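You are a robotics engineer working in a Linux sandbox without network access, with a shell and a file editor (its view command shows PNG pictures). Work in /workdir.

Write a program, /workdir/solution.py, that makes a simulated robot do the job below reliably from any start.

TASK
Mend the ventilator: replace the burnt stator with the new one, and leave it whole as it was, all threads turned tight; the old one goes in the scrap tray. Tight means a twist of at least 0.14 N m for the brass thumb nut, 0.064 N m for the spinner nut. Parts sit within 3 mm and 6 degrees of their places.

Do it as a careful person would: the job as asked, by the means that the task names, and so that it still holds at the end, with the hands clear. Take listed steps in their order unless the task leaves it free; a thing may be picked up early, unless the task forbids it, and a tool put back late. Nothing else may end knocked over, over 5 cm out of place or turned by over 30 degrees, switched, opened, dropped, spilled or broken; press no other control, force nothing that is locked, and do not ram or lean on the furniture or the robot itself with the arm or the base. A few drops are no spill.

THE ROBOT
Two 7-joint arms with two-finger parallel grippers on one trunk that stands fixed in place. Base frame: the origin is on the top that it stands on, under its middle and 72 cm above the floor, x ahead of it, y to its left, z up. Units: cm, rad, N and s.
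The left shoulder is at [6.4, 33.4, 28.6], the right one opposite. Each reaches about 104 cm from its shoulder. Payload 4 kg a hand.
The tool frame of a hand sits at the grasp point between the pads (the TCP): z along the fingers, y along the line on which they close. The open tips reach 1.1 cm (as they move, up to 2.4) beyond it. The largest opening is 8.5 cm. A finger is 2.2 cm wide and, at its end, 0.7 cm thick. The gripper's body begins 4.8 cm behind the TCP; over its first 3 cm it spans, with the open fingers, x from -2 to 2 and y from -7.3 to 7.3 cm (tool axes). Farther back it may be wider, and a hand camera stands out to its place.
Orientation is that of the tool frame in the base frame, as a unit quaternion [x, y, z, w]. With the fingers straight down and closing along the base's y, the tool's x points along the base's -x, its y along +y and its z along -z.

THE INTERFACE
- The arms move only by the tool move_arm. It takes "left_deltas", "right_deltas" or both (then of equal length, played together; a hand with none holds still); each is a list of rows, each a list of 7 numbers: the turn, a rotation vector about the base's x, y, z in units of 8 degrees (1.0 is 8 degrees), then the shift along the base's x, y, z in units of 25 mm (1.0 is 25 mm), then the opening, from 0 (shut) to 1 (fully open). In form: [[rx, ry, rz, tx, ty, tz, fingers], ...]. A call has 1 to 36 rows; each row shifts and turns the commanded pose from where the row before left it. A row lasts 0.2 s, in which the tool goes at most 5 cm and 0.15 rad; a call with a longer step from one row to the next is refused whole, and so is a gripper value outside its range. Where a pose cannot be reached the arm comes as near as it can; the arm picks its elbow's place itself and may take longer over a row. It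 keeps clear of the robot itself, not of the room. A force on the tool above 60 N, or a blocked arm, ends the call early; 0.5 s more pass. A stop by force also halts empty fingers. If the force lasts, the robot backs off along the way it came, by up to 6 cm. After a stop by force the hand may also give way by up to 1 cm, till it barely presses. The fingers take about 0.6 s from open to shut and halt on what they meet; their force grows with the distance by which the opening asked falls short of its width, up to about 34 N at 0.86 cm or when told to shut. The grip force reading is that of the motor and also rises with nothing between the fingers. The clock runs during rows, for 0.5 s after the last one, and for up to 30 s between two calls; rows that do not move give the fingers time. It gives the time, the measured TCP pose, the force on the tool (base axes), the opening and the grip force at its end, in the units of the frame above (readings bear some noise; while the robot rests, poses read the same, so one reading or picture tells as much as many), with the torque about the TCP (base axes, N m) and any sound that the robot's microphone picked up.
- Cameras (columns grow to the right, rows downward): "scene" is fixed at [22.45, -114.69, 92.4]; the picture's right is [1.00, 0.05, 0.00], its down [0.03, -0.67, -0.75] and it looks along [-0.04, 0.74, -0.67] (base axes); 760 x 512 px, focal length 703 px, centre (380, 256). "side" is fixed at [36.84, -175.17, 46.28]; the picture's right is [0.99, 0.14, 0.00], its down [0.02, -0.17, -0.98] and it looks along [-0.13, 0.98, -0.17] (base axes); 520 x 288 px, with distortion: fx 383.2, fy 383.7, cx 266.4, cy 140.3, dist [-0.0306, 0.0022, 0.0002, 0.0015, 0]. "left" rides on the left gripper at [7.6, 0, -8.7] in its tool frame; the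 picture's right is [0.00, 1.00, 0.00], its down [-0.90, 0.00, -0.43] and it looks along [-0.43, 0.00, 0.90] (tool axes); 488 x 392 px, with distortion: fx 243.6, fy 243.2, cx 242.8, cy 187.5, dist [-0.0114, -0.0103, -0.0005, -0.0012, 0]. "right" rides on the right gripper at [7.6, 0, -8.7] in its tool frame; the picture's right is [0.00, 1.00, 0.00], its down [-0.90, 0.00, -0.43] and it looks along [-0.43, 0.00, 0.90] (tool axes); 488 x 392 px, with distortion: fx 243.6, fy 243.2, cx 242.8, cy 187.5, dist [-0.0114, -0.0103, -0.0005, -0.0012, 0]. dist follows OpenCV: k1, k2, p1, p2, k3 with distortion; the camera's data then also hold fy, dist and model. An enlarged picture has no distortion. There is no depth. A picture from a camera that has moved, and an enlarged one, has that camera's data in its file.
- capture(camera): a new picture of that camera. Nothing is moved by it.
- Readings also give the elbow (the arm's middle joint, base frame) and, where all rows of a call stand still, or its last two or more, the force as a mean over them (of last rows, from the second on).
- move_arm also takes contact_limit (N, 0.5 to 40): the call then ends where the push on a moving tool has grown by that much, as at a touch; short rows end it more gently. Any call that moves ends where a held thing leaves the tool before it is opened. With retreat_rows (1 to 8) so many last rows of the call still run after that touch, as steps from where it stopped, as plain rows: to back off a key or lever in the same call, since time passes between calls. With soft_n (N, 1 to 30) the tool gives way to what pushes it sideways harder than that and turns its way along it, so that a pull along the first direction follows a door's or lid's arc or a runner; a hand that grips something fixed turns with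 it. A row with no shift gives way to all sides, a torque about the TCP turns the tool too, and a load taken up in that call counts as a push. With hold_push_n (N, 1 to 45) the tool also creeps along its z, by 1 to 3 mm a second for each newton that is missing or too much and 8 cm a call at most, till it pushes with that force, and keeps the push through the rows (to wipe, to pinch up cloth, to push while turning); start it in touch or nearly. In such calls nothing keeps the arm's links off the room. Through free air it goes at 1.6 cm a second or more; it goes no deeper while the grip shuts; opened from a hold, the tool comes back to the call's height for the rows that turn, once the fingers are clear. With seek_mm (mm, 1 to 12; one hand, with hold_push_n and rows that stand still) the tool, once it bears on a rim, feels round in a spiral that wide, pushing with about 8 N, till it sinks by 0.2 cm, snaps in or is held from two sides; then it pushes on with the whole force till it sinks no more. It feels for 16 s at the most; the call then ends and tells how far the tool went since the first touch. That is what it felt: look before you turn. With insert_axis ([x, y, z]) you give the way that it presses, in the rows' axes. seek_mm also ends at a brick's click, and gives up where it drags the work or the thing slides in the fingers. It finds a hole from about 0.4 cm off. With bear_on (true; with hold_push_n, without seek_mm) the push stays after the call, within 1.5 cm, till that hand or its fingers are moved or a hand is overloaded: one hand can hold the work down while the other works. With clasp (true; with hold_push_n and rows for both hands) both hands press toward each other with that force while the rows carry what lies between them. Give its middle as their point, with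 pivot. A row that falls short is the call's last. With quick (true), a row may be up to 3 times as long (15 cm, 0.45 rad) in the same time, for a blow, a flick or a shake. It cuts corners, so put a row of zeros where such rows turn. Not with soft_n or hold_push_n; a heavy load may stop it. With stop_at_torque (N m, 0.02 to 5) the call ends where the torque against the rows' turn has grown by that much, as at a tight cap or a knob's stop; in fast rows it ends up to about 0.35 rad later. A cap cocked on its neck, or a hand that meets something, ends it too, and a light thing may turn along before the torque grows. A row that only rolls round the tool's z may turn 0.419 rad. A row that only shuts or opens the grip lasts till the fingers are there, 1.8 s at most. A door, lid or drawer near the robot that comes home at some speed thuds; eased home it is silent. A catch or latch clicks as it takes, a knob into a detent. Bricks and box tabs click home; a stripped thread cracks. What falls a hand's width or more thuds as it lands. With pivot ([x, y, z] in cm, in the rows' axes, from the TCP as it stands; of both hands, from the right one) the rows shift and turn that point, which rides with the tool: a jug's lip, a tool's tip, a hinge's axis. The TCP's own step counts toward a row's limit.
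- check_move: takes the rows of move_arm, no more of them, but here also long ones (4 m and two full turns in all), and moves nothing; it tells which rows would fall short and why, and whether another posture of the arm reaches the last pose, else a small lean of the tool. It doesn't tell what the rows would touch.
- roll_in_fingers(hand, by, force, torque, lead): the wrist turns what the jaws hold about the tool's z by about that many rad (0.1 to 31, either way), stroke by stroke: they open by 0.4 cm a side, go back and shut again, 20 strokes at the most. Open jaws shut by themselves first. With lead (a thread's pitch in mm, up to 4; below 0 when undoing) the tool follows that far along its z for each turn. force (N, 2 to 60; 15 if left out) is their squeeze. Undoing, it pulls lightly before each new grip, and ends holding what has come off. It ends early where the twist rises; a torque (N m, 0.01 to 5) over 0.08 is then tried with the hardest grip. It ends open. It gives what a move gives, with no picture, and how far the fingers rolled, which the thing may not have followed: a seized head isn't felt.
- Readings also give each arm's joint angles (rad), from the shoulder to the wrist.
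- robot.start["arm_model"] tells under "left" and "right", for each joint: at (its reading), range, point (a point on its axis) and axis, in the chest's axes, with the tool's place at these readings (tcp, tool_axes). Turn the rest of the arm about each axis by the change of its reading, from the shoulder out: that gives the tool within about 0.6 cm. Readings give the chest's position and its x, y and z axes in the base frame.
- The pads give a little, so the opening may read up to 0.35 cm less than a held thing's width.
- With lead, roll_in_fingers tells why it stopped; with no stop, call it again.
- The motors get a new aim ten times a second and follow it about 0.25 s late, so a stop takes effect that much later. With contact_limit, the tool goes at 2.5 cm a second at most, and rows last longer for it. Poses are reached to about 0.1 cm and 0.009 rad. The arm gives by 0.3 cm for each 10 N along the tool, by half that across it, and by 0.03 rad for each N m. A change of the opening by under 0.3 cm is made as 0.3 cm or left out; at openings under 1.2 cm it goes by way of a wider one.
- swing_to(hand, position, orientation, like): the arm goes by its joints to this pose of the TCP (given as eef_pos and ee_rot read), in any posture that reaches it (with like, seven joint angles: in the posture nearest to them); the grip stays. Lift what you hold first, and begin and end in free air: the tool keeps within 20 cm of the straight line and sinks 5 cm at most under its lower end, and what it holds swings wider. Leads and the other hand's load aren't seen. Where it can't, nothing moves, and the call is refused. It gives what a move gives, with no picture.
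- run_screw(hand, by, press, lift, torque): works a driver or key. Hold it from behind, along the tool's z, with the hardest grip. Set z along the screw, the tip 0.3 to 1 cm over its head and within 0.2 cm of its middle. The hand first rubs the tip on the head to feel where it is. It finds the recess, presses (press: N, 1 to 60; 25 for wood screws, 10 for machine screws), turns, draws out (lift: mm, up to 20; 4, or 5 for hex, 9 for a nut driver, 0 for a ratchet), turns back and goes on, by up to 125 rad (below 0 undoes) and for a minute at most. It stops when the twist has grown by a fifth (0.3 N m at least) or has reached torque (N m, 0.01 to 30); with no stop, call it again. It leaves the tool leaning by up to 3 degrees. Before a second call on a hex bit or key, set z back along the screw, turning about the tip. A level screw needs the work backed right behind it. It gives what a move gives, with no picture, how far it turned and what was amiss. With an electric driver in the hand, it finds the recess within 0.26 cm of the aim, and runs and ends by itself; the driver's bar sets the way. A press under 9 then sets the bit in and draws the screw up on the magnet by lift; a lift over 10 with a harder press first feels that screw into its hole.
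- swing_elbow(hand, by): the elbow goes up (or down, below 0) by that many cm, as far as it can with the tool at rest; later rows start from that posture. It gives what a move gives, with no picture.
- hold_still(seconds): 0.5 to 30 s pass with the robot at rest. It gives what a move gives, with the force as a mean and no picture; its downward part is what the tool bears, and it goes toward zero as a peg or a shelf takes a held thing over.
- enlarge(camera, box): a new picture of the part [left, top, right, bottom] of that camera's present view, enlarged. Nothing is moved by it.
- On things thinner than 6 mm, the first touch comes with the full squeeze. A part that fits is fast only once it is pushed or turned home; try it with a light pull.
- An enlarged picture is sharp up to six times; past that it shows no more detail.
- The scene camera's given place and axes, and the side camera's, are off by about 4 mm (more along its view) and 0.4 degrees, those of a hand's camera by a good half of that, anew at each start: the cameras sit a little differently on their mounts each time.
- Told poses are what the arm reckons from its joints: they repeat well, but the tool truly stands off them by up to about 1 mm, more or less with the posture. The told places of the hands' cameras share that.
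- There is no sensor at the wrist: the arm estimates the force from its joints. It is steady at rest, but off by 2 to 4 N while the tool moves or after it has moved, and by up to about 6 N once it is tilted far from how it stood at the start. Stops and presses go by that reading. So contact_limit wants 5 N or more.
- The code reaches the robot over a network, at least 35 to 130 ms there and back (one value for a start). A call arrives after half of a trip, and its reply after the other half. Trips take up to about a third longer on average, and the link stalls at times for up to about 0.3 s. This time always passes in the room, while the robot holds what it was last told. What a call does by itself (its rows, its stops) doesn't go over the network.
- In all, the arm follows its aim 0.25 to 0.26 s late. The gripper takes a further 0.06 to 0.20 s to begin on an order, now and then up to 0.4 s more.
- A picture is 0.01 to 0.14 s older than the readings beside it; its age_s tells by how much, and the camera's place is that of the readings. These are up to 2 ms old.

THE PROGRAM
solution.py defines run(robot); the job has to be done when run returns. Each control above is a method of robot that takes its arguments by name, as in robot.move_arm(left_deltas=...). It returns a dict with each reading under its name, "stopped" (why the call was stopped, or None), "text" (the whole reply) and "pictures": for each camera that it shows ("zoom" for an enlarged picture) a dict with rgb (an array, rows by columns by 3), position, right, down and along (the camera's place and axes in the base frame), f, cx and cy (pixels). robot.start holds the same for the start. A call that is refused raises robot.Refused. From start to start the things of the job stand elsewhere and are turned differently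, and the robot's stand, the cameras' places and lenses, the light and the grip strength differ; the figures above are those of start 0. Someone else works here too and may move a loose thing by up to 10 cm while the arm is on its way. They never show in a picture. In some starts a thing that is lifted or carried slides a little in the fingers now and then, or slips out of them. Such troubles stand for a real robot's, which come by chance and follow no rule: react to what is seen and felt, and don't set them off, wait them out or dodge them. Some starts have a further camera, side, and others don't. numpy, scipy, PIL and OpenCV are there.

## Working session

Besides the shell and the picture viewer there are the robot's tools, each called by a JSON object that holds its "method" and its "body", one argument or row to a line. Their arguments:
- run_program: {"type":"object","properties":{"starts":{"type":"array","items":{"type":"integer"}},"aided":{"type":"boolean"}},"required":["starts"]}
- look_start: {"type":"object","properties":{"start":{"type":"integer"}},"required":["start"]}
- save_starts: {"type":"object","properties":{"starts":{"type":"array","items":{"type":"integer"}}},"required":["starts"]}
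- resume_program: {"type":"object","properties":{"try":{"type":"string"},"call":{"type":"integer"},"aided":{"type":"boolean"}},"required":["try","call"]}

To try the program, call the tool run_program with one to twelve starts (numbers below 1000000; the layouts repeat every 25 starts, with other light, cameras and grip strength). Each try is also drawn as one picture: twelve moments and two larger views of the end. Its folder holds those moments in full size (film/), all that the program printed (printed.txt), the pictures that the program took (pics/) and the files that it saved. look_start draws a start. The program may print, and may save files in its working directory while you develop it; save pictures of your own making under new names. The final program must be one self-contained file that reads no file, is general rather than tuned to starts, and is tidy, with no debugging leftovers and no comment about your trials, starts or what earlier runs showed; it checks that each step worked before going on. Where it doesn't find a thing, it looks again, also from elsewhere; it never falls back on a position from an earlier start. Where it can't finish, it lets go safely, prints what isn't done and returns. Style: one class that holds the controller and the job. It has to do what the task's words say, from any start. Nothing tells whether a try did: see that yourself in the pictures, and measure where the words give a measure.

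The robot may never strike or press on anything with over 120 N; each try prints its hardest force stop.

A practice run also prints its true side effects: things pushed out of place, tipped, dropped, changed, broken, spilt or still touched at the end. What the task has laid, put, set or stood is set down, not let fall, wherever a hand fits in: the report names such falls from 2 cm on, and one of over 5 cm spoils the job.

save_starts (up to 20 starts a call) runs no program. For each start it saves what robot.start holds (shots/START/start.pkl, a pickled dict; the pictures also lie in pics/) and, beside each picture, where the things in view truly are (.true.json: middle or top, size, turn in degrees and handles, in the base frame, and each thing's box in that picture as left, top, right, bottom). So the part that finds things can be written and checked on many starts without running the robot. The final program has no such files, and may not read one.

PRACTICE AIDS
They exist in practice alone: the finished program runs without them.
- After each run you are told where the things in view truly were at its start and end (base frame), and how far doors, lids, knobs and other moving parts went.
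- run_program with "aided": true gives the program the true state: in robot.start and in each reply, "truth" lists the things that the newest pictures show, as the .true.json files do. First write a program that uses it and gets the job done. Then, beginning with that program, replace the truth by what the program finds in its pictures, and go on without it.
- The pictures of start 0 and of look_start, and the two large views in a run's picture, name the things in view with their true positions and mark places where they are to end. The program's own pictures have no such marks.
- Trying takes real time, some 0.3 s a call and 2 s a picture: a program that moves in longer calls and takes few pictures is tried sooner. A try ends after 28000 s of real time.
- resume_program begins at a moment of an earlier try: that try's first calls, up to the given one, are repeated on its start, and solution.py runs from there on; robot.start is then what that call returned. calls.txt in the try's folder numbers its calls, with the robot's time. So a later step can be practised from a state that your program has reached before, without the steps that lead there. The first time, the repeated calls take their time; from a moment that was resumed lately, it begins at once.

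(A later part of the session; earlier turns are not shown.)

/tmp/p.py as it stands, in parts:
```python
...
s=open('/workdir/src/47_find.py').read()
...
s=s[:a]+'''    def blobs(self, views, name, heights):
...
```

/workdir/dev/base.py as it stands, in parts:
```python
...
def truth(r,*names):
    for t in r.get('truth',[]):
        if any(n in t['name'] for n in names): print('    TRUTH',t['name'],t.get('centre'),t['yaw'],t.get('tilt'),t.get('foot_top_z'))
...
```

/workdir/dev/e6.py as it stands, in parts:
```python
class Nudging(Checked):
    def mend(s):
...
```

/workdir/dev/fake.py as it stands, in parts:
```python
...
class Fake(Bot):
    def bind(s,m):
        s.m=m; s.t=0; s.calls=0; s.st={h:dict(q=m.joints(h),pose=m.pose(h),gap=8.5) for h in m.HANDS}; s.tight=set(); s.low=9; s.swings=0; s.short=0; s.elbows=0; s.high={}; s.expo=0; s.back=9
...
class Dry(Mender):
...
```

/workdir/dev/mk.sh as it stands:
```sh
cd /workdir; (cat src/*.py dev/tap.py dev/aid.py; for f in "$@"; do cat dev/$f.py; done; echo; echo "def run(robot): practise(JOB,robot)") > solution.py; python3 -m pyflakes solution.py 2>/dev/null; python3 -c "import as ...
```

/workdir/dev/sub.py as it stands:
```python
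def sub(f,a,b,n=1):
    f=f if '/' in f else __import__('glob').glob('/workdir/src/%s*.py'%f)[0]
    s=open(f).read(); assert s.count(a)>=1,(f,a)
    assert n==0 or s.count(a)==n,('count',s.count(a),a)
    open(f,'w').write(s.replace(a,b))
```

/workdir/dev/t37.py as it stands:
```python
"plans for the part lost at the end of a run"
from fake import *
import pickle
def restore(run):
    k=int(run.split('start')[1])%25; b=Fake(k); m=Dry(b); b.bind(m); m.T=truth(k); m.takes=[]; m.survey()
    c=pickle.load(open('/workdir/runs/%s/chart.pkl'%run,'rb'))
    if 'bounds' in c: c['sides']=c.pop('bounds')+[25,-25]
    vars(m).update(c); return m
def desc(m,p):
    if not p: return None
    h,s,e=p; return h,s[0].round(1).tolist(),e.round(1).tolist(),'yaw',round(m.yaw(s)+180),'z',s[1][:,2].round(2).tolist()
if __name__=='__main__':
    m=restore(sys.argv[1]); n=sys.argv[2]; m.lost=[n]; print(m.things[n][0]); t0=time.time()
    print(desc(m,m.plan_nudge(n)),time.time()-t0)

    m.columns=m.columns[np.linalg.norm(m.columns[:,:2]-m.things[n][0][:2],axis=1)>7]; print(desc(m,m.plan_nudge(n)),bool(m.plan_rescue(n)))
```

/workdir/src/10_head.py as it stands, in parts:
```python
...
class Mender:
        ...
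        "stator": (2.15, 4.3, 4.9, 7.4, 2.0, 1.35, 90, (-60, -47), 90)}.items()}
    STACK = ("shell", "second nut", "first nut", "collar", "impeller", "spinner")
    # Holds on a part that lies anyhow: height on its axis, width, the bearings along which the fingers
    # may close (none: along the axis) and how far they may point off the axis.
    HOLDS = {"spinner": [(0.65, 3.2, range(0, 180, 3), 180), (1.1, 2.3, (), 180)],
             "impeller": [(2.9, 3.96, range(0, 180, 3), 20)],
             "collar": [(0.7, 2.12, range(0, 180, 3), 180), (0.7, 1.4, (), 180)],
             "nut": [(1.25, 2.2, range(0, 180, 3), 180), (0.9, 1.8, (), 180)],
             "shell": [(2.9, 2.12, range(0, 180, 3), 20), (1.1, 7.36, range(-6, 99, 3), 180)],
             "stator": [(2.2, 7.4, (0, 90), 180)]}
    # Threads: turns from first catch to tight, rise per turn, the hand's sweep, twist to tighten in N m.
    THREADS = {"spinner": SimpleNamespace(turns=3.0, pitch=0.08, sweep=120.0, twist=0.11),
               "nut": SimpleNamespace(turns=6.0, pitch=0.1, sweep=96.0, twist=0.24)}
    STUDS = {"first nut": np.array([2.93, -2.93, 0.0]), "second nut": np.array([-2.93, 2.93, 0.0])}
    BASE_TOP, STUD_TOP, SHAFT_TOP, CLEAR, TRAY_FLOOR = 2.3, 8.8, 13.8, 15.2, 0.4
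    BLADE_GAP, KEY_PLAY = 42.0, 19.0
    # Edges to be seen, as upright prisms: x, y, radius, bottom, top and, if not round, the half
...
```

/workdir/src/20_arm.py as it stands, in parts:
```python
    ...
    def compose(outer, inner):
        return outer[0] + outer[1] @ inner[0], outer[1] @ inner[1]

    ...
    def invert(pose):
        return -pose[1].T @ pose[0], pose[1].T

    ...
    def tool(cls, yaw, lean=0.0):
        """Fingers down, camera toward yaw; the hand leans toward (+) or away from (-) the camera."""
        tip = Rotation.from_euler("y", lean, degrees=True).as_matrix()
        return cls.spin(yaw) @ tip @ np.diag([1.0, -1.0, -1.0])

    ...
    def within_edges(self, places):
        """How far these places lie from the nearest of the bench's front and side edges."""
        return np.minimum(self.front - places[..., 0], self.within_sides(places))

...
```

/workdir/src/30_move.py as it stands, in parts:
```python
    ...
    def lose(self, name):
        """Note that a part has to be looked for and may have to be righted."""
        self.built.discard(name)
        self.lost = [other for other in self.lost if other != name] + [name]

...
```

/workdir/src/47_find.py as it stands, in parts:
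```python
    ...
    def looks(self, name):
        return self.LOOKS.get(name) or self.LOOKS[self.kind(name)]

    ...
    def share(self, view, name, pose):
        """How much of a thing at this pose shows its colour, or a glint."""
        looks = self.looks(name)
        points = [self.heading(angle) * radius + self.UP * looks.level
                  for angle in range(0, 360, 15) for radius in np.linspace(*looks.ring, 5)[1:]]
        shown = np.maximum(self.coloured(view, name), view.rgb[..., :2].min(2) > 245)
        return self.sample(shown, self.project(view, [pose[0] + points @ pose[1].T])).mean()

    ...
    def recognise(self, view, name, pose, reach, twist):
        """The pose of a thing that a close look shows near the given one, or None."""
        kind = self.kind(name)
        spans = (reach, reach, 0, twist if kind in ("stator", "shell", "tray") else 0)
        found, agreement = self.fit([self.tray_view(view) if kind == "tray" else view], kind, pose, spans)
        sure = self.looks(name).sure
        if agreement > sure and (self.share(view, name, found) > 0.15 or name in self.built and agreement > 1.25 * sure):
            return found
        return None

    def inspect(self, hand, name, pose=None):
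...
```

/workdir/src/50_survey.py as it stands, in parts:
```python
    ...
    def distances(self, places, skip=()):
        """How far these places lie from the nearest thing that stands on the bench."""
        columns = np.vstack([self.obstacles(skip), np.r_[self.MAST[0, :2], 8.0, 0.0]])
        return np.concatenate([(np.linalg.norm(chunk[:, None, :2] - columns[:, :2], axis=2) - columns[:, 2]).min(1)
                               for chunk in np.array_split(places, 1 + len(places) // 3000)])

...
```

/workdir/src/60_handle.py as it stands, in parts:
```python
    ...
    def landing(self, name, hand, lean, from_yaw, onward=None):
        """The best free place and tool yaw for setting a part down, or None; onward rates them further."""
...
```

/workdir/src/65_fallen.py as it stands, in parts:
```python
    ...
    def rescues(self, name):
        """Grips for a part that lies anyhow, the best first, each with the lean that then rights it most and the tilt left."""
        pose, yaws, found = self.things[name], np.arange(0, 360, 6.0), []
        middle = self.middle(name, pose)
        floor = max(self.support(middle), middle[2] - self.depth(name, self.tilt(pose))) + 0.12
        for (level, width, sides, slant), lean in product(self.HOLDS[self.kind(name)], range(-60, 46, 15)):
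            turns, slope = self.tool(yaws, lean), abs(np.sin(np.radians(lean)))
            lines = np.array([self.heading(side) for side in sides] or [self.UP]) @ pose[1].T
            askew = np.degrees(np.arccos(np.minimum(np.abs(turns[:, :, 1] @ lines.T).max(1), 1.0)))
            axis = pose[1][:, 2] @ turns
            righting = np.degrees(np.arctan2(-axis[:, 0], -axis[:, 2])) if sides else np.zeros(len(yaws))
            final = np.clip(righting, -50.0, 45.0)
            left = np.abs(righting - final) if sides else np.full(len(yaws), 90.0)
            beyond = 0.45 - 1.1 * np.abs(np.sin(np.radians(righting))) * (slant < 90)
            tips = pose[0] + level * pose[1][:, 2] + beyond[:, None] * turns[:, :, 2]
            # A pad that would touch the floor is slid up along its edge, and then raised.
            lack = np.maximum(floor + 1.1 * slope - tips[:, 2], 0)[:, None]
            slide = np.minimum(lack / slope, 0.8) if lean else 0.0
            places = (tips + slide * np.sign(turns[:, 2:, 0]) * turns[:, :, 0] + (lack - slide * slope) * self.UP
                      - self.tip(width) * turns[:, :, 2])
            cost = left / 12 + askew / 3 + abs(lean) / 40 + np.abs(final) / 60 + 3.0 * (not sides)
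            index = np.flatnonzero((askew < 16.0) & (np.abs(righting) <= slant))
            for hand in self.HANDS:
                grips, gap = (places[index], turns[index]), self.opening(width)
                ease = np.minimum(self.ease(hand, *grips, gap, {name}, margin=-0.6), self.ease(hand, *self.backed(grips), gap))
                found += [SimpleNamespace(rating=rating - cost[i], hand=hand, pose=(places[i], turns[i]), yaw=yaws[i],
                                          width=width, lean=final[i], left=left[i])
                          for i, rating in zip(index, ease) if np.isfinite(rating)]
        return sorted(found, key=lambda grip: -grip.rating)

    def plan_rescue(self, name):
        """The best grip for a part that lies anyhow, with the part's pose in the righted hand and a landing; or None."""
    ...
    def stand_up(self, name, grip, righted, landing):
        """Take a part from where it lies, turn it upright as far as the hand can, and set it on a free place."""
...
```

```bash
cd /workdir/dev && python3 - <<'EOF'
from sub import sub
sub('47','''        sure = self.looks(name).sure
        if agreement > sure and (self.share(view, name, found) > 0.15 or name in self.built and agreement > 1.25 * sure):
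            return found
        return None
''','''        doubt = 1.0 if self.share(view, name, found) > 0.15 else 1.25 if name in self.built else 1.7
        return found if agreement > doubt * self.looks(name).sure else None
''')
sub('10','(1.1, 7.36, range(-6, 99, 3), 180)]','(1.1, 7.36, range(-6, 99, 3), 90), (1.1, 7.36, (0, 90), 180)]')
sub('65','''            final = np.clip(righting, -50.0, 45.0)
''','''            # A part that cannot be righted in one go is laid on its side.
            final = np.clip(righting - 90.0 * np.sign(righting) * (np.abs(righting) > 95.0), -50.0, 45.0)
''')
EOF
cat > e7.py <<'EOF'
class Flipped(Checked):
    "practice set-up: the parked shell is turned over by hand, then the program has to right it"
    flipped=0
    def flip(s,name):
        for g in sorted(s.rescues(name),key=lambda g:round(g.lean)):
            if g.width>7 and g.lean<-40 and g.rating>-9:
                over=45-g.lean; g.lean,g.left=45.0,over
                righted=s.compose((np.zeros(3),s.tool(0.0,g.lean)),s.compose(s.invert(g.pose),s.things[name]))
                ok=lambda places,yaws: (s.within_edges(places)>9)&(s.distances(places,{name})>8)
                if landing:=s.landing(name,g.hand,g.lean,g.yaw,ok):
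                    s.lose(name); s.flipped=1; return s.stand_up(name,g,righted,landing)
        raise RuntimeError('no flip')
    def next_step(s):
        step=super().next_step()
        if step[0].__name__ in('scrap','wrapper') and step[1]=='burnt stator':
            return None if s.flipped else (s.flip,'shell')
        return step
JOB=Flipped
EOF
cat > t40.py <<'EOF'
from t37 import *
for k in map(int,sys.argv[1:]):
    b=Fake(k); m=Dry(b); b.bind(m); m.T=truth(k); m.takes=[]; m.moved=set()
    ns=m.next_step; m.next_step=lambda: (lambda st: None if st[1]=='burnt stator' else st)(ns()); m.mend(); s=m; name='shell'
    G=[g for g in s.rescues(name) if g.width>7]; print(k,m.things[name][0],sorted({(g.hand,round(g.lean)) for g in G if g.lean<-40}))
    p,t=m.things[name]; m.things[name]=p+[0,0,3.6],t@np.diag([1,-1,-1]); m.lost=[name]; pl=m.plan_rescue(name); print('  ',pl and (pl[0].hand,pl[0].lean,pl[0].left,pl[0].rating,pl[2]))
EOF
python3 t40.py 1 2 0 19; sh mk.sh e7
```

```text
  calib views right 7;  calib views left 11;1 [ 19.49999935 -31.00000113   0.        ] [('left', -50), ('left', -45), ('right', -50), ('right', -45)]
   ('left', np.float64(-45.0), np.float64(90.0), np.float64(-9.561334665290275), (array([ 19.5, -35.5,   0. ]), np.float64(-90.0)))
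  calib views right 7;  calib views left 11;2 [ 3.88132479e-07 -1.60000004e+01  0.00000000e+00] [('left', -50), ('left', -45), ('right', -45)]
   ('left', np.float64(45.0), np.float64(105.0), np.float64(-10.56525749794998), (array([22.5, 32. ,  0. ]), np.float64(90.0)))
  calib views right 7;  calib views left 11;0 [  1.4999976  -19.00000049   0.        ] [('left', -50), ('left', -45), ('right', -50), ('right', -45)]
   ('left', np.float64(45.0), np.float64(90.0), np.float64(-11.111576060962301), (array([21., 20.,  0.]), np.float64(60.0)))
  calib views left 7;  calib views right 11;19 [ 25.50000139 -11.49999706   0.        ] [('left', -50), ('left', -45), ('right', -50), ('right', -45)]
   ('right', np.float64(-45.0), np.float64(90.0), np.float64(-9.42716021069726), (array([ 22.5, -16. ,   0. ]), np.float64(-60.0)))
```

```bash
cd /workdir/dev && python3 - <<'EOF'
from sub import sub
sub('65','np.abs(final) / 60 + 3.0 * (not sides)','np.abs(final) / 60 + 3.0 * ((left > 95.0) | (not sides))')
EOF
sh mk.sh e7
```

```text
(no output)
```

{"method": "run_program", "body": {
  "starts": [1126,1150,1144],
  "aided": true
}}

```text
start 1126: the program ran to its end; ended at 6983 s after 4221 calls; force stops 0; side effects: fan burnt was dropped, not set down; picture: runs/038_start1126/film.png
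truly, at the start (base frame, cm): rear motor shell middle [14.2, -10.0, 5.0], turned 90.0 degrees; new stator middle [5.0, -21.4, 2.2], turned 107.0 degrees; front motor shell middle [14.2, -10.0, 7.0], turned 90.0 degrees; fan impeller middle [14.6, -9.5, 12.1], turned 90.0 degrees; dust collar middle [14.2, -10.0, 9.5], turned 90.0 degrees; brass thumb nut middle [17.1, -12.9, 8.3], turned 90.0 degrees; brass thumb nut middle [11.3, -7.1, 8.3], turned 90.0 degrees; spinner nut middle [14.2, -10.0, 15.0], turned 90.0 degrees; burnt stator middle [14.2, -10.0, 4.3], turned 90.0 degrees; scrap tray top [15.7, 19.0, 0.4], turned -90.0 degrees
truly, at the end (base frame, cm): rear motor shell middle [16.4, -44.2, 3.8], turned 63.0 degrees; new stator middle [5.0, -21.5, 2.2], turned 108.0 degrees; cage rotor middle [16.4, -44.2, 6.4], turned 89.0 degrees; front motor shell middle [-1.6, -44.5, 1.8], turned 109.0 degrees; fan impeller middle [-5.7, 20.7, 1.7], turned 78.0 degrees; dust collar middle [18.0, 3.5, 0.7], turned 90.0 degrees; brass thumb nut middle [18.1, -26.5, 0.9], turned 28.0 degrees; brass thumb nut middle [15.0, -20.5, 0.9], turned -119.0 degrees; spinner nut middle [3.1, -10.8, 1.2], turned 9.0 degrees; burnt stator middle [-6.7, -16.2, 2.2], turned -25.0 degrees; scrap tray top [15.7, 19.0, 0.4], turned -90.0 degrees
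0 a 0.47 cpu 81
[4036 6644s]    examined shell True ([23.4, -36.92, 1.75], 180, None) lost TRUE ['front mot [23.3, -36.9, 1.8] y-147 t180'] rec 776
[4036 6644s] stand_up shell left yaw 42.0 lean 45 -> -45 left 90 width 7.36 rating -10.7 to [12.0, -58.0, 0.0] -108.0
[4038 6679s] swing right
[4053 6702s] put_aside left ([12.0, -58.0, 0.0], -108.0)
[4053 6702s] set_down left [12.0, -58.0, 0.0] -108.0
[4060 6716s] lose shell
[4064 6723s] lose shell
[4065 6723s] LOST shell ['front mot [11.9, -58.0, 3.7] y-19 t90']
[4065 6723s] regain shell
[4065 6723s] search shell
[4074 6737s] swing left
[4091 6762s]    guesses shell [[16.4, -43.8, 0.8], [12.0, -57.3, 2.0], [6.8, -36.9, 6.8]] recs to 780
[4091 6762s] examine shell [16.37, -43.83, 0.8]
[4118 6791s]       free fit 4 views [16.47, -44.24, 1.8] tilt 0 toward 0 a 0.23 cpu 76
[4118 6791s]     examine -> False
[4118 6791s]    examined shell False False lost TRUE ['front mot [11.9, -58.0, 3.7] y-19 t90'] rec 788
[4118 6791s] examine shell [12.03, -57.27, 2.0]
[4144 6849s]       free fit 4 views [11.97, -58.03, 3.7] tilt 90 toward -109 a 0.42 cpu 84
[4144 6849s]    examined shell True ([11.97, -58.03, 3.7], 90, None) lost TRUE ['front mot [11.9, -58.0, 3.7] y-19 t90'] rec 796
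[4144 6849s] stand_up shell right yaw 252.0 lean 45 -> -45 left 0 width 7.36 rating -2.4 to [-1.5, -44.5, 0.0] 102.0
[4158 6899s] put_aside right ([-1.5, -44.5, 0.0], 102.0)
[4158 6899s] set_down right [-1.5, -44.5, 0.0] 102.0
[4161 6908s] lose shell
[4165 6915s] lose shell
[4166 6915s] LOST shell ['front mot [-1.6, -44.5, 1.8] y109 t0']
[4166 6915s] regain shell
[4166 6915s] search shell
[4187 6934s]    guesses shell [[-1.4, -44.7, 2.0], [6.0, -33.9, 0.8], [16.4, -43.8, 2.0]] recs to 800
[4187 6934s] examine shell [-1.4, -44.7, 2.0]
[4213 6953s]       free fit 4 views [-1.54, -44.6, 1.8] tilt 0 toward 0 a 0.57 cpu 20
[4213 6953s]    examined shell True ([-1.56, -44.55, 1.8], 0, 0.62) stands TRUE ['front mot [-1.6, -44.5, 1.8] y109 t0'] rec 808
[4213 6953s] withdraw
[4219 6980s] swing right
[4221 6983s] ['rear moto [16.4, -44.2, 3.8] y63 t0', 'new stato [5.0, -21.5, 2.2] y108 t0', 'cage roto [16.4, -44.2, 6.4] y89 t0', 'front mot [-1.6, -44.5, 1.8] y109 t0', 'fan impel [-5.7, 20.7, 1.7] y78 t0', 'dust coll [18.0, 3.5, 0.7] y90 t0', 'brass thu [18.1, -26.5, 0.9] y28 t0', 'brass thu [15.0, -20.5, 0.9] y-119 t0', 'spinner n [3.1, -10.8, 1.2] y9 t0', 'burnt sta [-6.7, -16.2, 2.2] y-25 t180', 'scrap tra [15.7, 19.0, 0.4] y-90 tNone']
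[4221 6983s] DONE

start 1150: the program ran to its end; ended at 9574 s after 5831 calls; force stops 0; side effects: none; picture: runs/038_start1150/film.png
truly, at the start (base frame, cm): rear motor shell middle [19.2, -25.0, 5.0], turned 90.0 degrees; new stator middle [6.7, -45.2, 2.2], turned 171.0 degrees; front motor shell middle [19.2, -25.0, 7.0], turned 90.0 degrees; fan impeller middle [19.6, -24.5, 12.1], turned 90.0 degrees; dust collar middle [19.2, -25.0, 9.5], turned 90.0 degrees; brass thumb nut middle [22.1, -27.9, 8.3], turned 90.0 degrees; brass thumb nut middle [16.3, -22.1, 8.3], turned 90.0 degrees; spinner nut middle [19.2, -25.0, 15.0], turned 90.0 degrees; burnt stator middle [19.2, -25.0, 4.3], turned 90.0 degrees; scrap tray top [20.7, 4.0, 0.4], turned -90.0 degrees; scrap tray middle [20.7, 4.0, 1.3], turned 90.0 degrees
truly, at the end (base frame, cm): rear motor shell middle [19.2, -25.1, 5.0], turned 90.0 degrees; new stator middle [6.7, -45.2, 2.2], turned 171.0 degrees; cage rotor middle [19.2, -25.1, 7.6], turned 135.0 degrees; front motor shell middle [-1.3, -17.5, 1.8], turned 14.0 degrees; fan impeller middle [23.3, 26.1, 1.7], turned 45.0 degrees; dust collar middle [21.0, -14.6, 0.7], turned 91.0 degrees; brass thumb nut middle [21.0, -7.1, 0.9], turned -97.0 degrees; brass thumb nut middle [22.6, -37.2, 0.9], turned 25.0 degrees; spinner nut middle [24.1, -10.0, 1.2], turned 13.0 degrees; burnt stator middle [19.2, -25.1, 4.3], turned 90.0 degrees; scrap tray top [21.0, 5.0, 0.4], turned -92.0 degrees
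0.6, -27.5, 21.2] 60
[5647 9249s] unwind left
[5647 9249s]     unwind -> False
[5647 9249s]    BLOCKED left [12.8, -29.4, 21.2] 40
[5668 9276s] unwind left
[5668 9276s]     unwind -> False
[5668 9276s]    BLOCKED left [2.2, -27.5, 21.2] 120
[5668 9276s]     examine -> False
[5668 9276s]    examined shell False False lost TRUE ['front mot [21.9, -53.4, 3.7] y-17 t90'] rec 1127
[5668 9276s] examine shell [-15.27, -23.94, 0.8]
[5668 9276s]     examine -> False
[5668 9276s]    examined shell False False lost TRUE ['front mot [21.9, -53.4, 3.7] y-17 t90'] rec 1127
[5676 9295s] swing left
[5693 9318s]    guesses shell [[6.7, -33.9, 0.8], [21.9, -55.5, 2.0], [18.4, -21.3, 0.8]] recs to 1131
[5693 9318s] examine shell [6.69, -33.87, 0.8]
[5721 9345s]       free fit 4 views [9.33, -35.63, 4.12] tilt 90 toward -41 a 0.15 cpu 74
[5721 9345s]     examine -> False
[5721 9345s]    examined shell False False lost TRUE ['front mot [21.9, -53.4, 3.7] y-17 t90'] rec 1139
[5721 9345s] examine shell [21.85, -55.53, 2.0]
[5745 9401s]       free fit 4 views [21.89, -53.34, 3.65] tilt 90 toward 72 a 0.41 cpu 84
[5745 9401s]    examined shell True ([21.89, -53.34, 3.65], 90, None) lost TRUE ['front mot [21.9, -53.4, 3.7] y-17 t90'] rec 1147
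[5745 9401s] stand_up shell left yaw 252.0 lean -45 -> 45 left 0 width 7.36 rating -2.2 to [-1.5, -17.5, 0.0] 372.0
[5759 9458s] put_aside left ([-1.5, -17.5, 0.0], 372.0)
[5759 9458s] set_down left [-1.5, -17.5, 0.0] 372.0
[5766 9474s] lose shell
[5770 9481s] lose shell
[5771 9481s] LOST shell ['front mot [-1.3, -17.5, 1.8] y14 t0']
[5771 9481s] regain shell
[5771 9481s] search shell
[5791 9504s]    guesses shell [[-1.4, -17.5, 0.8], [-12.2, -12.8, 3.2], [0.8, -1.9, 0.8]] recs to 1151
[5791 9504s] examine shell [-1.4, -17.53, 0.8]
[5821 9538s]       free fit 4 views [-1.36, -17.49, 1.8] tilt 0 toward 0 a 0.73 cpu 18
[5821 9538s]    examined shell True ([-1.36, -17.49, 1.8], 0, 0.73) stands TRUE ['front mot [-1.3, -17.5, 1.8] y14 t0'] rec 1159
[5821 9538s] withdraw
[5829 9572s] swing left
[5831 9574s] ['rear moto [19.2, -25.1, 5.0] y90 t0', 'new stato [6.7, -45.2, 2.2] y171 t0', 'cage roto [19.2, -25.1, 7.6] y135 t0', 'front mot [-1.3, -17.5, 1.8] y14 t0', 'fan impel [23.3, 26.1, 1.7] y45 t0', 'dust coll [21.0, -14.6, 0.7] y91 t0', 'brass thu [21.0, -7.1, 0.9] y-97 t0', 'brass thu [22.6, -37.2, 0.9] y25 t0', 'spinner n [24.1, -10.0, 1.2] y13 t0', 'burnt sta [19.2, -25.1, 4.3] y90 t0', 'scrap tra [21.0, 5.0, 0.4] y-92 tNone']
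[5831 9574s] DONE

start 1144: the program ran to its end; ended at 731 s after 442 calls; force stops 0; side effects: none; picture: runs/038_start1144/film.png
truly, at the start (base frame, cm): rear motor shell middle [19.2, 25.0, 5.0], turned 90.0 degrees; new stator middle [0.5, 16.2, 2.2], turned -58.0 degrees; front motor shell middle [19.2, 25.0, 7.0], turned 90.0 degrees; fan impeller middle [19.6, 25.5, 12.1], turned 90.0 degrees; dust collar middle [19.2, 25.0, 9.5], turned 90.0 degrees; brass thumb nut middle [22.2, 22.0, 8.3], turned 90.0 degrees; brass thumb nut middle [16.3, 27.9, 8.3], turned 90.0 degrees; spinner nut middle [19.2, 25.0, 15.0], turned 90.0 degrees; burnt stator middle [19.2, 25.0, 4.3], turned 90.0 degrees; scrap tray top [20.7, 54.0, 0.4], turned -90.0 degrees; scrap tray middle [20.7, 54.0, 1.3], turned 90.0 degrees
truly, at the end (base frame, cm): rear motor shell middle [19.2, 25.0, 5.0], turned 91.0 degrees; new stator middle [0.5, 16.2, 2.2], turned -58.0 degrees; cage rotor middle [19.2, 25.0, 7.6], turned 132.0 degrees; front motor shell middle [-5.9, 27.3, 1.8], turned 150.0 degrees; fan impeller middle [24.1, 4.1, 1.7], turned 114.0 degrees; dust collar middle [16.5, 13.9, 0.7], turned 122.0 degrees; brass thumb nut middle [10.5, 16.9, 0.9], turned -59.0 degrees; brass thumb nut middle [21.1, 37.8, 0.9], turned 93.0 degrees; spinner nut middle [9.0, 11.0, 1.2], turned 32.0 degrees; burnt stator middle [19.2, 24.9, 4.3], turned 91.0 degrees; scrap tray top [20.7, 54.0, 0.4], turned -90.0 degrees; leaflet middle [-22.9, 23.0, 13.3], turned 83.0 degrees; scrap tray middle [20.7, 54.0, 1.3], turned 90.0 degrees
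e 0.62 [22.16, 21.98, 7.4] err [-0.04, -0.02, 0.0]  tilt 0 built rec 34
[274 388s] wind ('first nut', 135, 0, 96) 6.3 0.6
[300 486s] comes_off ('first nut', 135, 0, 96)
[307 496s] park first nut
[307 496s] take first nut right 0 134.85
[312 500s]    inspect first nut True 0.62 [22.16, 21.97, 8.0] err [-0.04, -0.03, 0.0]  tilt 0 built rec 35
[320 509s] put_aside right ([10.5, 17.0, 0.0], 194.85)
[320 509s] set_down right [10.5, 17.0, 0.0] 194.85
[327 516s]    held first nut True 0.59 moved [0.03, -0.01, -0.0] tilt 0.3 err [-0.04, -0.03, 0.02]  tilt 0 rec 36
[333 524s]    inspect first nut True 0.7 [10.46, 16.84, 0.0] err [-0.04, -0.06, 0.0]  tilt 0  rec 37
[333 524s] undo second nut
[340 536s]    inspect second nut True 0.43 [16.24, 27.85, 7.4] err [-0.06, -0.05, 0.0]  tilt 0 built rec 38
[346 543s] wind ('second nut', -45, 6, 84) 6.3 0.6
[375 644s] comes_off ('second nut', -45, 6, 84)
[382 654s] park second nut
[382 654s] take second nut right 6 -45.15
[388 658s]    inspect second nut True 0.44 [16.18, 27.85, 8.0] err [-0.02, -0.05, 0.0]  tilt 0 built rec 39
[398 670s] put_aside right ([21.0, 38.0, 0.0], -75.15)
[398 670s] set_down right [21.0, 38.0, 0.0] -75.15
[403 674s]    held second nut True 0.62 moved [-0.01, -0.02, 0.0] tilt 0.2 err [-0.03, -0.1, 0.06]  tilt 1 rec 40
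[409 683s]    inspect second nut True 0.59 [21.06, 37.71, 0.0] err [-0.04, -0.09, 0.0]  tilt 0  rec 41
[409 683s] park shell
[409 683s] take shell right 0 44.85
[414 689s]    inspect shell True 0.61 [19.13, 24.95, 5.2] err [-0.07, -0.05, 0.0] -0.2 tilt 0 built rec 42
[422 704s] put_aside right ([-6.0, 27.5, 0.0], 104.85)
[422 704s] set_down right [-6.0, 27.5, 0.0] 104.85
[436 722s]    held shell True 0.52 moved [-0.05, 0.03, 0.0] tilt 0.1 err [-0.01, 0.03, 0.08] -0.1 tilt 0 rec 43
[442 731s]    inspect shell True 0.71 [-5.9, 27.25, 0.0] err [0.0, -0.05, 0.0] -0.0 tilt 0  rec 44
[442 731s] FAILED RuntimeError('no flip')
Traceback (most recent call last):
  File "solution.py", line 1975, in practise
    try: getattr(m,job)(); tap.say('DONE')
         ~~~~~~~~~~~~~~^^
  File "solution.py", line 2033, in mend
    super().mend(); s.robot.capture(camera='scene'); s.robot.say([brief(t) for t in s.robot.truth])
    ~~~~~~~~~~~~^^
  File "solution.py", line 1886, in mend
    self.attempt(*step)
    ~~~~~~~~~~~~^^^^^^^
  File "solution.py", line 1865, in attempt
    step(argument)
    ~~~~^^^^^^^^^^
  File "solution.py", line 2046, in flip
    raise RuntimeError('no flip')
RuntimeError: no flip
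```

```bash
cd /workdir; for r in runs/038_start1126 runs/038_start1150; do echo "== $r"; grep -n "LOST\|failed\|  ! \|examined shell True\|stand_up\|nudge\|make_room\|\] park" $r/printed.txt | grep -v "comes_off\|force changed\|try " | cut -c1-170 | tail -n +6; done
```

```text
== runs/038_start1126
64:[448 763s] park shell
72:[475 801s] stand_up shell left yaw 198.0 lean -60 -> 45 left 95 width 7.36 rating -4.3 to [18.0, -40.0, 0.0] 48.0
77:[495 839s] LOST shell []
84:[549 898s]    examined shell True ([19.24, -37.43, 1.72], 180, None) lost TRUE ['front mot [18.8, -37.7, 2.0] y-58 t165'] rec 56
85:[549 898s] stand_up shell right yaw 198.0 lean -60 -> 30 left 90 width 7.36 rating -10.3 to [16.5, -44.5, 0.0] 258.0
86:[561 947s]    pinch failed
87:[562 947s] LOST shell ['front mot [19.1, -37.8, 1.8] y-61 t180']
93:[613 995s]    examined shell True ([19.14, -37.79, 1.73], 179, None) lost TRUE ['front mot [19.1, -37.8, 1.8] y-61 t180'] rec 68
94:[613 995s] stand_up shell left yaw 30.0 lean 45 -> -45 left 90 width 7.36 rating -10.1 to [19.5, -35.5, 0.0] -90.0
99:[636 1068s] LOST shell ['front mot [20.7, -35.5, 3.7] y-179 t90']
140:[1027 1706s]    examined shell True ([8.99, -10.17, 1.77], 107, None) lost TRUE ['front mot [20.7, -35.5, 3.7] y-179 t90'] rec 152
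141:[1027 1706s] park first nut
148:[1057 1770s] LOST shell ['front mot [20.7, -35.5, 3.7] y-179 t90']
176:[1276 2144s]    examined shell True ([28.16, 12.47, 2.1], 94, None) lost TRUE ['front mot [20.7, -35.5, 3.7] y-179 t90'] rec 201
177:[1276 2144s] stand_up shell left yaw 0.0 lean 45 -> -49 left 0 width 7.36 rating -3.0 to [16.5, -43.0, 0.0] -120.0
178:[1286 2191s]    pinch failed
179:[1287 2191s] LOST shell ['front mot [20.7, -35.5, 3.7] y-179 t90']
220:[1607 2740s]    examined shell True ([27.9, 22.35, 2.89], 101, None) lost TRUE ['front mot [20.7, -35.5, 3.7] y-179 t90'] rec 275
221:[1607 2740s] nudge right ([28.77, 14.34, 2.77], [[0.35, -0.87, -0.35], [-0.61, -0.5, 0.61], [-0.71, 0.0, -0.71]]) [0.0, 4.0, 0.0]
222:[1617 2792s] LOST shell ['front mot [20.7, -35.5, 3.7] y-179 t90']
260:[1961 3326s]    examined shell True ([21.02, 58.61, 3.68], 88, None) lost TRUE ['front mot [20.7, -35.5, 3.7] y-179 t90'] rec 351
261:[1961 3326s] stand_up shell right yaw 90.0 lean -60 -> 28 left 0 width 7.36 rating -2.4 to [18.0, -41.5, 0.0] 0.0
262:[1976 3386s]    pinch failed
263:[1977 3386s] LOST shell ['front mot [20.7, -35.5, 3.7] y-179 t90']
340:[2581 4303s]    examined shell True ([14.0, -13.63, 3.2], 80, None) lost TRUE ['front mot [20.7, -35.5, 3.7] y-179 t90'] rec 492
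341:[2581 4303s] stand_up shell left yaw 270.0 lean 15 -> -50 left 15 width 7.36 rating -6.2 to [16.5, -43.0, 0.0] 240.0
347:[2620 4409s]    ! move_arm ['stopped in row 6 (left hand): the held thing left the tool; the commanded pose is now the measured one']
349:[2623 4411s] LOST shell ['front mot [23.3, -36.9, 1.8] y-147 t180']
401:[2993 4993s]    examined shell True ([-19.86, 11.82, 1.72], 98, None) lost TRUE ['front mot [23.3, -36.9, 1.8] y-147 t180'] rec 571
402:[2993 4993s] nudge right ([-15.4, 6.48, 2.43], [[-0.47, -0.34, -0.81], [-0.17, 0.94, -0.3], [0.87, 0.0, -0.5]]) [-1.55, 5.8, 0.0]
403:[3007 5044s] LOST shell ['front mot [23.3, -36.9, 1.8] y-147 t180']
418:[3122 5210s]    examined shell True ([-17.23, 2.5, 1.1], 119, None) lost TRUE ['front mot [23.3, -36.9, 1.8] y-147 t180'] rec 590
419:[3122 5210s] nudge right ([-12.02, 8.16, 2.93], [[0.43, 0.87, -0.25], [0.75, -0.5, -0.43], [-0.5, 0.0, -0.87]]) [-2.83, -2.83, 0.0]
420:[3133 5258s] LOST shell ['front mot [23.3, -36.9, 1.8] y-147 t180']
536:[4036 6644s]    examined shell True ([23.4, -36.92, 1.75], 180, None) lost TRUE ['front mot [23.3, -36.9, 1.8] y-147 t180'] rec 776
537:[4036 6644s] stand_up shell left yaw 42.0 lean 45 -> -45 left 90 width 7.36 rating -10.7 to [12.0, -58.0, 0.0] -108.0
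543:[4065 6723s] LOST shell ['front mot [11.9, -58.0, 3.7] y-19 t90']
554:[4144 6849s]    examined shell True ([11.97, -58.03, 3.7], 90, None) lost TRUE ['front mot [11.9, -58.0, 3.7] y-19 t90'] rec 796
555:[4144 6849s] stand_up shell right yaw 252.0 lean 45 -> -45 left 0 width 7.36 rating -2.4 to [-1.5, -44.5, 0.0] 102.0
560:[4166 6915s] LOST shell ['front mot [-1.6, -44.5, 1.8] y109 t0']
566:[4213 6953s]    examined shell True ([-1.56, -44.55, 1.8], 0, 0.62) stands TRUE ['front mot [-1.6, -44.5, 1.8] y109 t0'] rec 808
== runs/038_start1150
59:[416 706s] park shell
67:[443 742s] stand_up shell right yaw 240.0 lean -60 -> 45 left 95 width 7.36 rating -6.4 to [19.5, -55.0, 0.0] 240.0
73:[483 812s] LOST shell []
79:[523 858s]    examined shell True ([14.64, -58.1, 2.14], 158, None) lost TRUE ['front mot [13.5, -57.8, 2.2] y-103 t154'] rec 56
80:[523 858s] stand_up shell right yaw 0.0 lean 45 -> -24 left 90 width 7.36 rating -12.0 to [21.0, -55.0, 0.0] 90.0
85:[544 921s] LOST shell []
91:[585 974s]    examined shell True ([20.7, -51.08, 1.81], 179, None) lost TRUE ['front mot [20.5, -50.6, 2.0] y16 t165'] rec 68
92:[585 974s] stand_up shell right yaw 294.0 lean 45 -> -44 left 90 width 7.36 rating -9.6 to [22.5, -53.5, 0.0] 204.0
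97:[604 1038s] LOST shell ['front mot [23.1, -54.7, 3.7] y-65 t90']
140:[914 1546s]    examined shell True ([24.56, -54.39, 3.39], 89, None) lost TRUE ['front mot [23.1, -54.7, 3.7] y-65 t90'] rec 140
141:[914 1546s] stand_up shell right yaw 24.0 lean 45 -> -44 left 0 width 7.36 rating -2.2 to [21.0, -55.0, 0.0] 54.0
146:[937 1608s] LOST shell ['front mot [21.0, -55.3, 1.8] y-27 t180']
152:[979 1661s]    examined shell True ([20.93, -55.27, 1.8], 179, None) lost TRUE ['front mot [21.0, -55.3, 1.8] y-27 t180'] rec 152
153:[979 1661s] stand_up shell right yaw 342.0 lean 45 -> -45 left 90 width 7.36 rating -10.3 to [22.5, -53.5, 0.0] 432.0
158:[1001 1724s] LOST shell ['front mot [22.5, -53.6, 3.7] y-17 t90']
194:[1302 2224s]    examined shell True ([33.24, -78.1, 1.45], 103, None) lost TRUE ['front mot [22.5, -53.6, 3.7] y-17 t90'] rec 228
195:[1302 2224s] nudge right ([40.85, -75.3, 2.77], [[0.54, 0.64, -0.54], [0.45, -0.77, -0.45], [-0.71, 0.0, -0.71]]) [-3.86, -1.04, 0.0]
196:[1314 2273s] LOST shell ['front mot [22.5, -53.6, 3.7] y-17 t90']
207:[1407 2419s]    examined shell True ([22.48, -53.49, 3.66], 90, None) lost TRUE ['front mot [22.5, -53.6, 3.7] y-17 t90'] rec 252
208:[1407 2419s] stand_up shell left yaw 252.0 lean -45 -> 45 left 0 width 7.36 rating -2.6 to [13.5, -10.0, 0.0] 372.0
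210:[1422 2475s]    pinch failed
211:[1423 2475s] LOST shell ['front mot [22.2, -53.6, 3.7] y-17 t90']
329:[2340 3953s]    examined shell True ([33.4, 17.69, 1.19], 99, None) lost TRUE ['front mot [22.2, -53.6, 3.7] y-17 t90'] rec 458
330:[2340 3953s] nudge right ([41.24, 16.58, 2.77], [[0.54, -0.64, -0.54], [-0.45, -0.77, 0.45], [-0.71, 0.0, -0.71]]) [-4.0, 0.0, 0.0]
332:[2357 4014s] LOST shell ['front mot [22.2, -53.6, 3.7] y-17 t90']
358:[2618 4365s]    examined shell True ([31.56, 40.85, 7.63], 80, None) lost TRUE ['front mot [22.2, -53.6, 3.7] y-17 t90'] rec 514
359:[2618 4365s] stand_up shell left yaw 0.0 lean 30 -> -50 left 0 width 7.36 rating -2.1 to [19.5, -55.0, 0.0] -90.0
360:[2629 4410s]    pinch failed
361:[2630 4410s] LOST shell ['front mot [22.2, -53.6, 3.7] y-17 t90']
433:[3310 5479s]    examined shell True ([4.1, -27.43, 9.02], 85, None) lost TRUE ['front mot [22.2, -53.6, 3.7] y-17 t90'] rec 666
434:[3310 5479s] park impeller
441:[3340 5543s] LOST shell ['front mot [22.2, -53.6, 3.7] y-17 t90']
452:[3435 5679s]    examined shell True ([23.0, -24.72, 1.46], 82, None) lost TRUE ['front mot [22.2, -53.6, 3.7] y-17 t90'] rec 691
453:[3435 5679s] stand_up shell left yaw 0.0 lean 30 -> -50 left 2 width 7.36 rating -5.6 to [1.5, -19.0, 0.0] -150.0
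455:[3453 5741s]    ! move_arm ['stopped in row 15 (left hand): the held thing left the tool; the commanded pose is now the measured one']
457:[3456 5744s] LOST shell ['front mot [22.2, -53.6, 3.7] y-17 t90']
495:[3810 6343s]    examined shell True ([21.76, -54.87, 3.72], 90, None) lost TRUE ['front mot [22.2, -53.6, 3.7] y-17 t90'] rec 767
496:[3810 6343s] stand_up shell right yaw 252.0 lean 45 -> -45 left 0 width 7.36 rating -2.4 to [3.0, -19.0, 0.0] 222.0
497:[3820 6391s]    pinch failed
498:[3821 6391s] LOST shell ['front mot [21.9, -53.4, 3.7] y-17 t90']
546:[4190 7014s]    examined shell True ([32.34, -35.8, 3.93], 84, None) lost TRUE ['front mot [21.9, -53.4, 3.7] y-17 t90'] rec 863
547:[4190 7014s] nudge right ([34.89, -28.02, 2.77], [[0.35, 0.87, -0.35], [0.61, -0.5, -0.61], [-0.71, 0.0, -0.71]]) [-1.55, -5.8, 0.0]
548:[4200 7062s] LOST shell ['front mot [21.9, -53.4, 3.7] y-17 t90']
559:[4286 7188s]    examined shell True ([14.18, -25.3, 2.81], 111, None) lost TRUE ['front mot [21.9, -53.4, 3.7] y-17 t90'] rec 883
560:[4286 7188s] stand_up shell left yaw 354.0 lean -0 -> -21 left 90 width 7.36 rating -15.1 to [12.0, -10.0, 0.0] 384.0
564:[4300 7230s] LOST shell ['front mot [21.9, -53.4, 3.7] y-17 t90']
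574:[4376 7335s]    examined shell True ([-9.91, -12.84, 2.4], 102, None) lost TRUE ['front mot [21.9, -53.4, 3.7] y-17 t90'] rec 903
577:[4386 7384s] LOST shell ['front mot [21.9, -53.4, 3.7] y-17 t90']
607:[4621 7663s]    examined shell True ([7.69, 0.76, 7.53], 76, None) lost TRUE ['front mot [21.9, -53.4, 3.7] y-17 t90'] rec 939
608:[4621 7663s] stand_up shell right yaw 180.0 lean -60 -> 16 left 0 width 2.12 rating -5.5 to [22.5, -49.0, 0.0] 300.0
610:[4638 7725s]    pinch failed
611:[4639 7725s] LOST shell ['front mot [21.9, -53.4, 3.7] y-17 t90']
625:[4748 7867s]    examined shell True ([7.85, 0.2, 7.18], 75, None) lost TRUE ['front mot [21.9, -53.4, 3.7] y-17 t90'] rec 957
626:[4748 7867s] stand_up shell right yaw 0.0 lean 45 -> -30 left 0 width 7.36 rating -5.2 to [3.0, -17.5, 0.0] -120.0
628:[4765 7927s]    pinch failed
629:[4766 7927s] LOST shell ['front mot [21.9, -53.4, 3.7] y-17 t90']
687:[5324 8728s]    examined shell True ([15.61, -24.8, 4.36], 71, None) lost TRUE ['front mot [21.9, -53.4, 3.7] y-17 t90'] rec 1065
688:[5324 8728s] nudge left ([10.42, -19.99, 5.21], [[0.91, -0.34, 0.24], [-0.33, -0.94, -0.09], [0.26, 0.0, -0.97]]) [2.83, -2.83, 0.0]
689:[5337 8777s] LOST shell ['front mot [21.9, -53.4, 3.7] y-17 t90']
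746:[5745 9401s]    examined shell True ([21.89, -53.34, 3.65], 90, None) lost TRUE ['front mot [21.9, -53.4, 3.7] y-17 t90'] rec 1147
747:[5745 9401s] stand_up shell left yaw 252.0 lean -45 -> 45 left 0 width 7.36 rating -2.2 to [-1.5, -17.5, 0.0] 372.0
752:[5771 9481s] LOST shell ['front mot [-1.3, -17.5, 1.8] y14 t0']
758:[5821 9538s]    examined shell True ([-1.36, -17.49, 1.8], 0, 0.73) stands TRUE ['front mot [-1.3, -17.5, 1.8] y14 t0'] rec 1159
```

```bash
cd /workdir && cat src/*.py > solution.py && python3 dev/lint.py
```

```text
undefined set()
unused set()
longest 137 lines 1909
```

{"method": "run_program", "body": {
  "starts": [1100]
}}

```text
start 1100: the program ran to its end; ended at 1942 s after 1233 calls; force stops 0; side effects: none; picture: runs/039_start1100/film.png
truly, at the start (base frame, cm): rear motor shell middle [19.2, -25.0, 5.0], turned 90.0 degrees; new stator middle [6.7, -45.2, 2.2], turned 171.0 degrees; front motor shell middle [19.2, -25.0, 7.0], turned 90.0 degrees; fan impeller middle [19.6, -24.5, 12.1], turned 90.0 degrees; dust collar middle [19.2, -25.0, 9.5], turned 90.0 degrees; brass thumb nut middle [22.1, -27.9, 8.3], turned 90.0 degrees; brass thumb nut middle [16.3, -22.1, 8.3], turned 90.0 degrees; spinner nut middle [19.2, -25.0, 15.0], turned 90.0 degrees; burnt stator middle [19.2, -25.0, 4.3], turned 90.0 degrees; scrap tray top [20.7, 4.0, 0.4], turned -90.0 degrees
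truly, at the end (base frame, cm): rear motor shell middle [19.2, -25.0, 5.0], turned 90.0 degrees; new stator middle [19.1, -25.0, 4.3], turned -90.0 degrees; cage rotor middle [19.2, -25.0, 7.6], turned 89.0 degrees; front motor shell middle [19.2, -25.0, 7.0], turned 90.0 degrees; fan impeller middle [19.6, -24.5, 12.1], turned 92.0 degrees; dust collar middle [19.2, -25.0, 9.5], turned 58.0 degrees; brass thumb nut middle [22.1, -28.0, 8.3], turned -114.0 degrees; brass thumb nut middle [16.2, -22.0, 8.3], turned 154.0 degrees; spinner nut middle [19.2, -25.0, 15.0], turned -54.0 degrees; burnt stator middle [20.7, 4.0, 2.6], turned 90.0 degrees; scrap tray top [20.7, 4.0, 0.4], turned -90.0 degrees
```

```bash
cd /workdir && wc -l src/*.py && cat src/*.py | diff - solution.py | head && ls dev runs | head -120
```

```text
   125 src/10_head.py
   251 src/20_arm.py
   231 src/30_move.py
   118 src/40_see.py
   148 src/45_fit.py
   131 src/47_find.py
   151 src/50_survey.py
   276 src/60_handle.py
   166 src/65_fallen.py
   312 src/70_job.py
  1909 total
dev:
aid.py
aid2.py
allfake.sh
b1.py
b2.py
base.py
ch.py
d.py
drops.py
ds.py
e1.py
e2.py
e3.py
e4.py
e5.py
e6.py
e7.py
ed1.py
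ed2.py
exp.py
fake.py
juggle.py
kin.py
lg.sh
lint.py
mk.sh
mont.py
off.py
ortho.py
plot.py
reg.py
slip.py
sph.py
src_bak1
src_bak2
src_bak3
src_bak4
src_bak5
src_bak6
sub.py
t1.py
t10.py
t11.py
t12.py
t13.py
t14.py
t15.py
t16.py
t17.py
t18.py
t19.py
t2.py
t20.py
t21.py
t22.py
t23.py
t24.py
t25.py
t26.py
t27.py
t28.py
t29.py
t3.py
t30.py
t31.py
t32.py
t33.py
t34.py
t35.py
t36.py
t37.py
t38.py
t39.py
t4.py
t40.py
t5.py
t6.py
t7.py
t8.py
t9.py
tap.py
tv.py

runs:
002_start1
004_start8
005_start8
006_start8
007_start8
008_start8
009_start8
010_start8
011_start8
012_start8
013_start8
014_start8
015_start0
015_start17
015_start2
015_start3
015_start4
015_start9
016_start8
017_start8
018_start8
019_start8
020_start3
021_start0
021_start1
021_start3
021_start9
022_start26
022_start28
022_start34
022_start42
023_start25
023_start27
023_start28
023_start29
```

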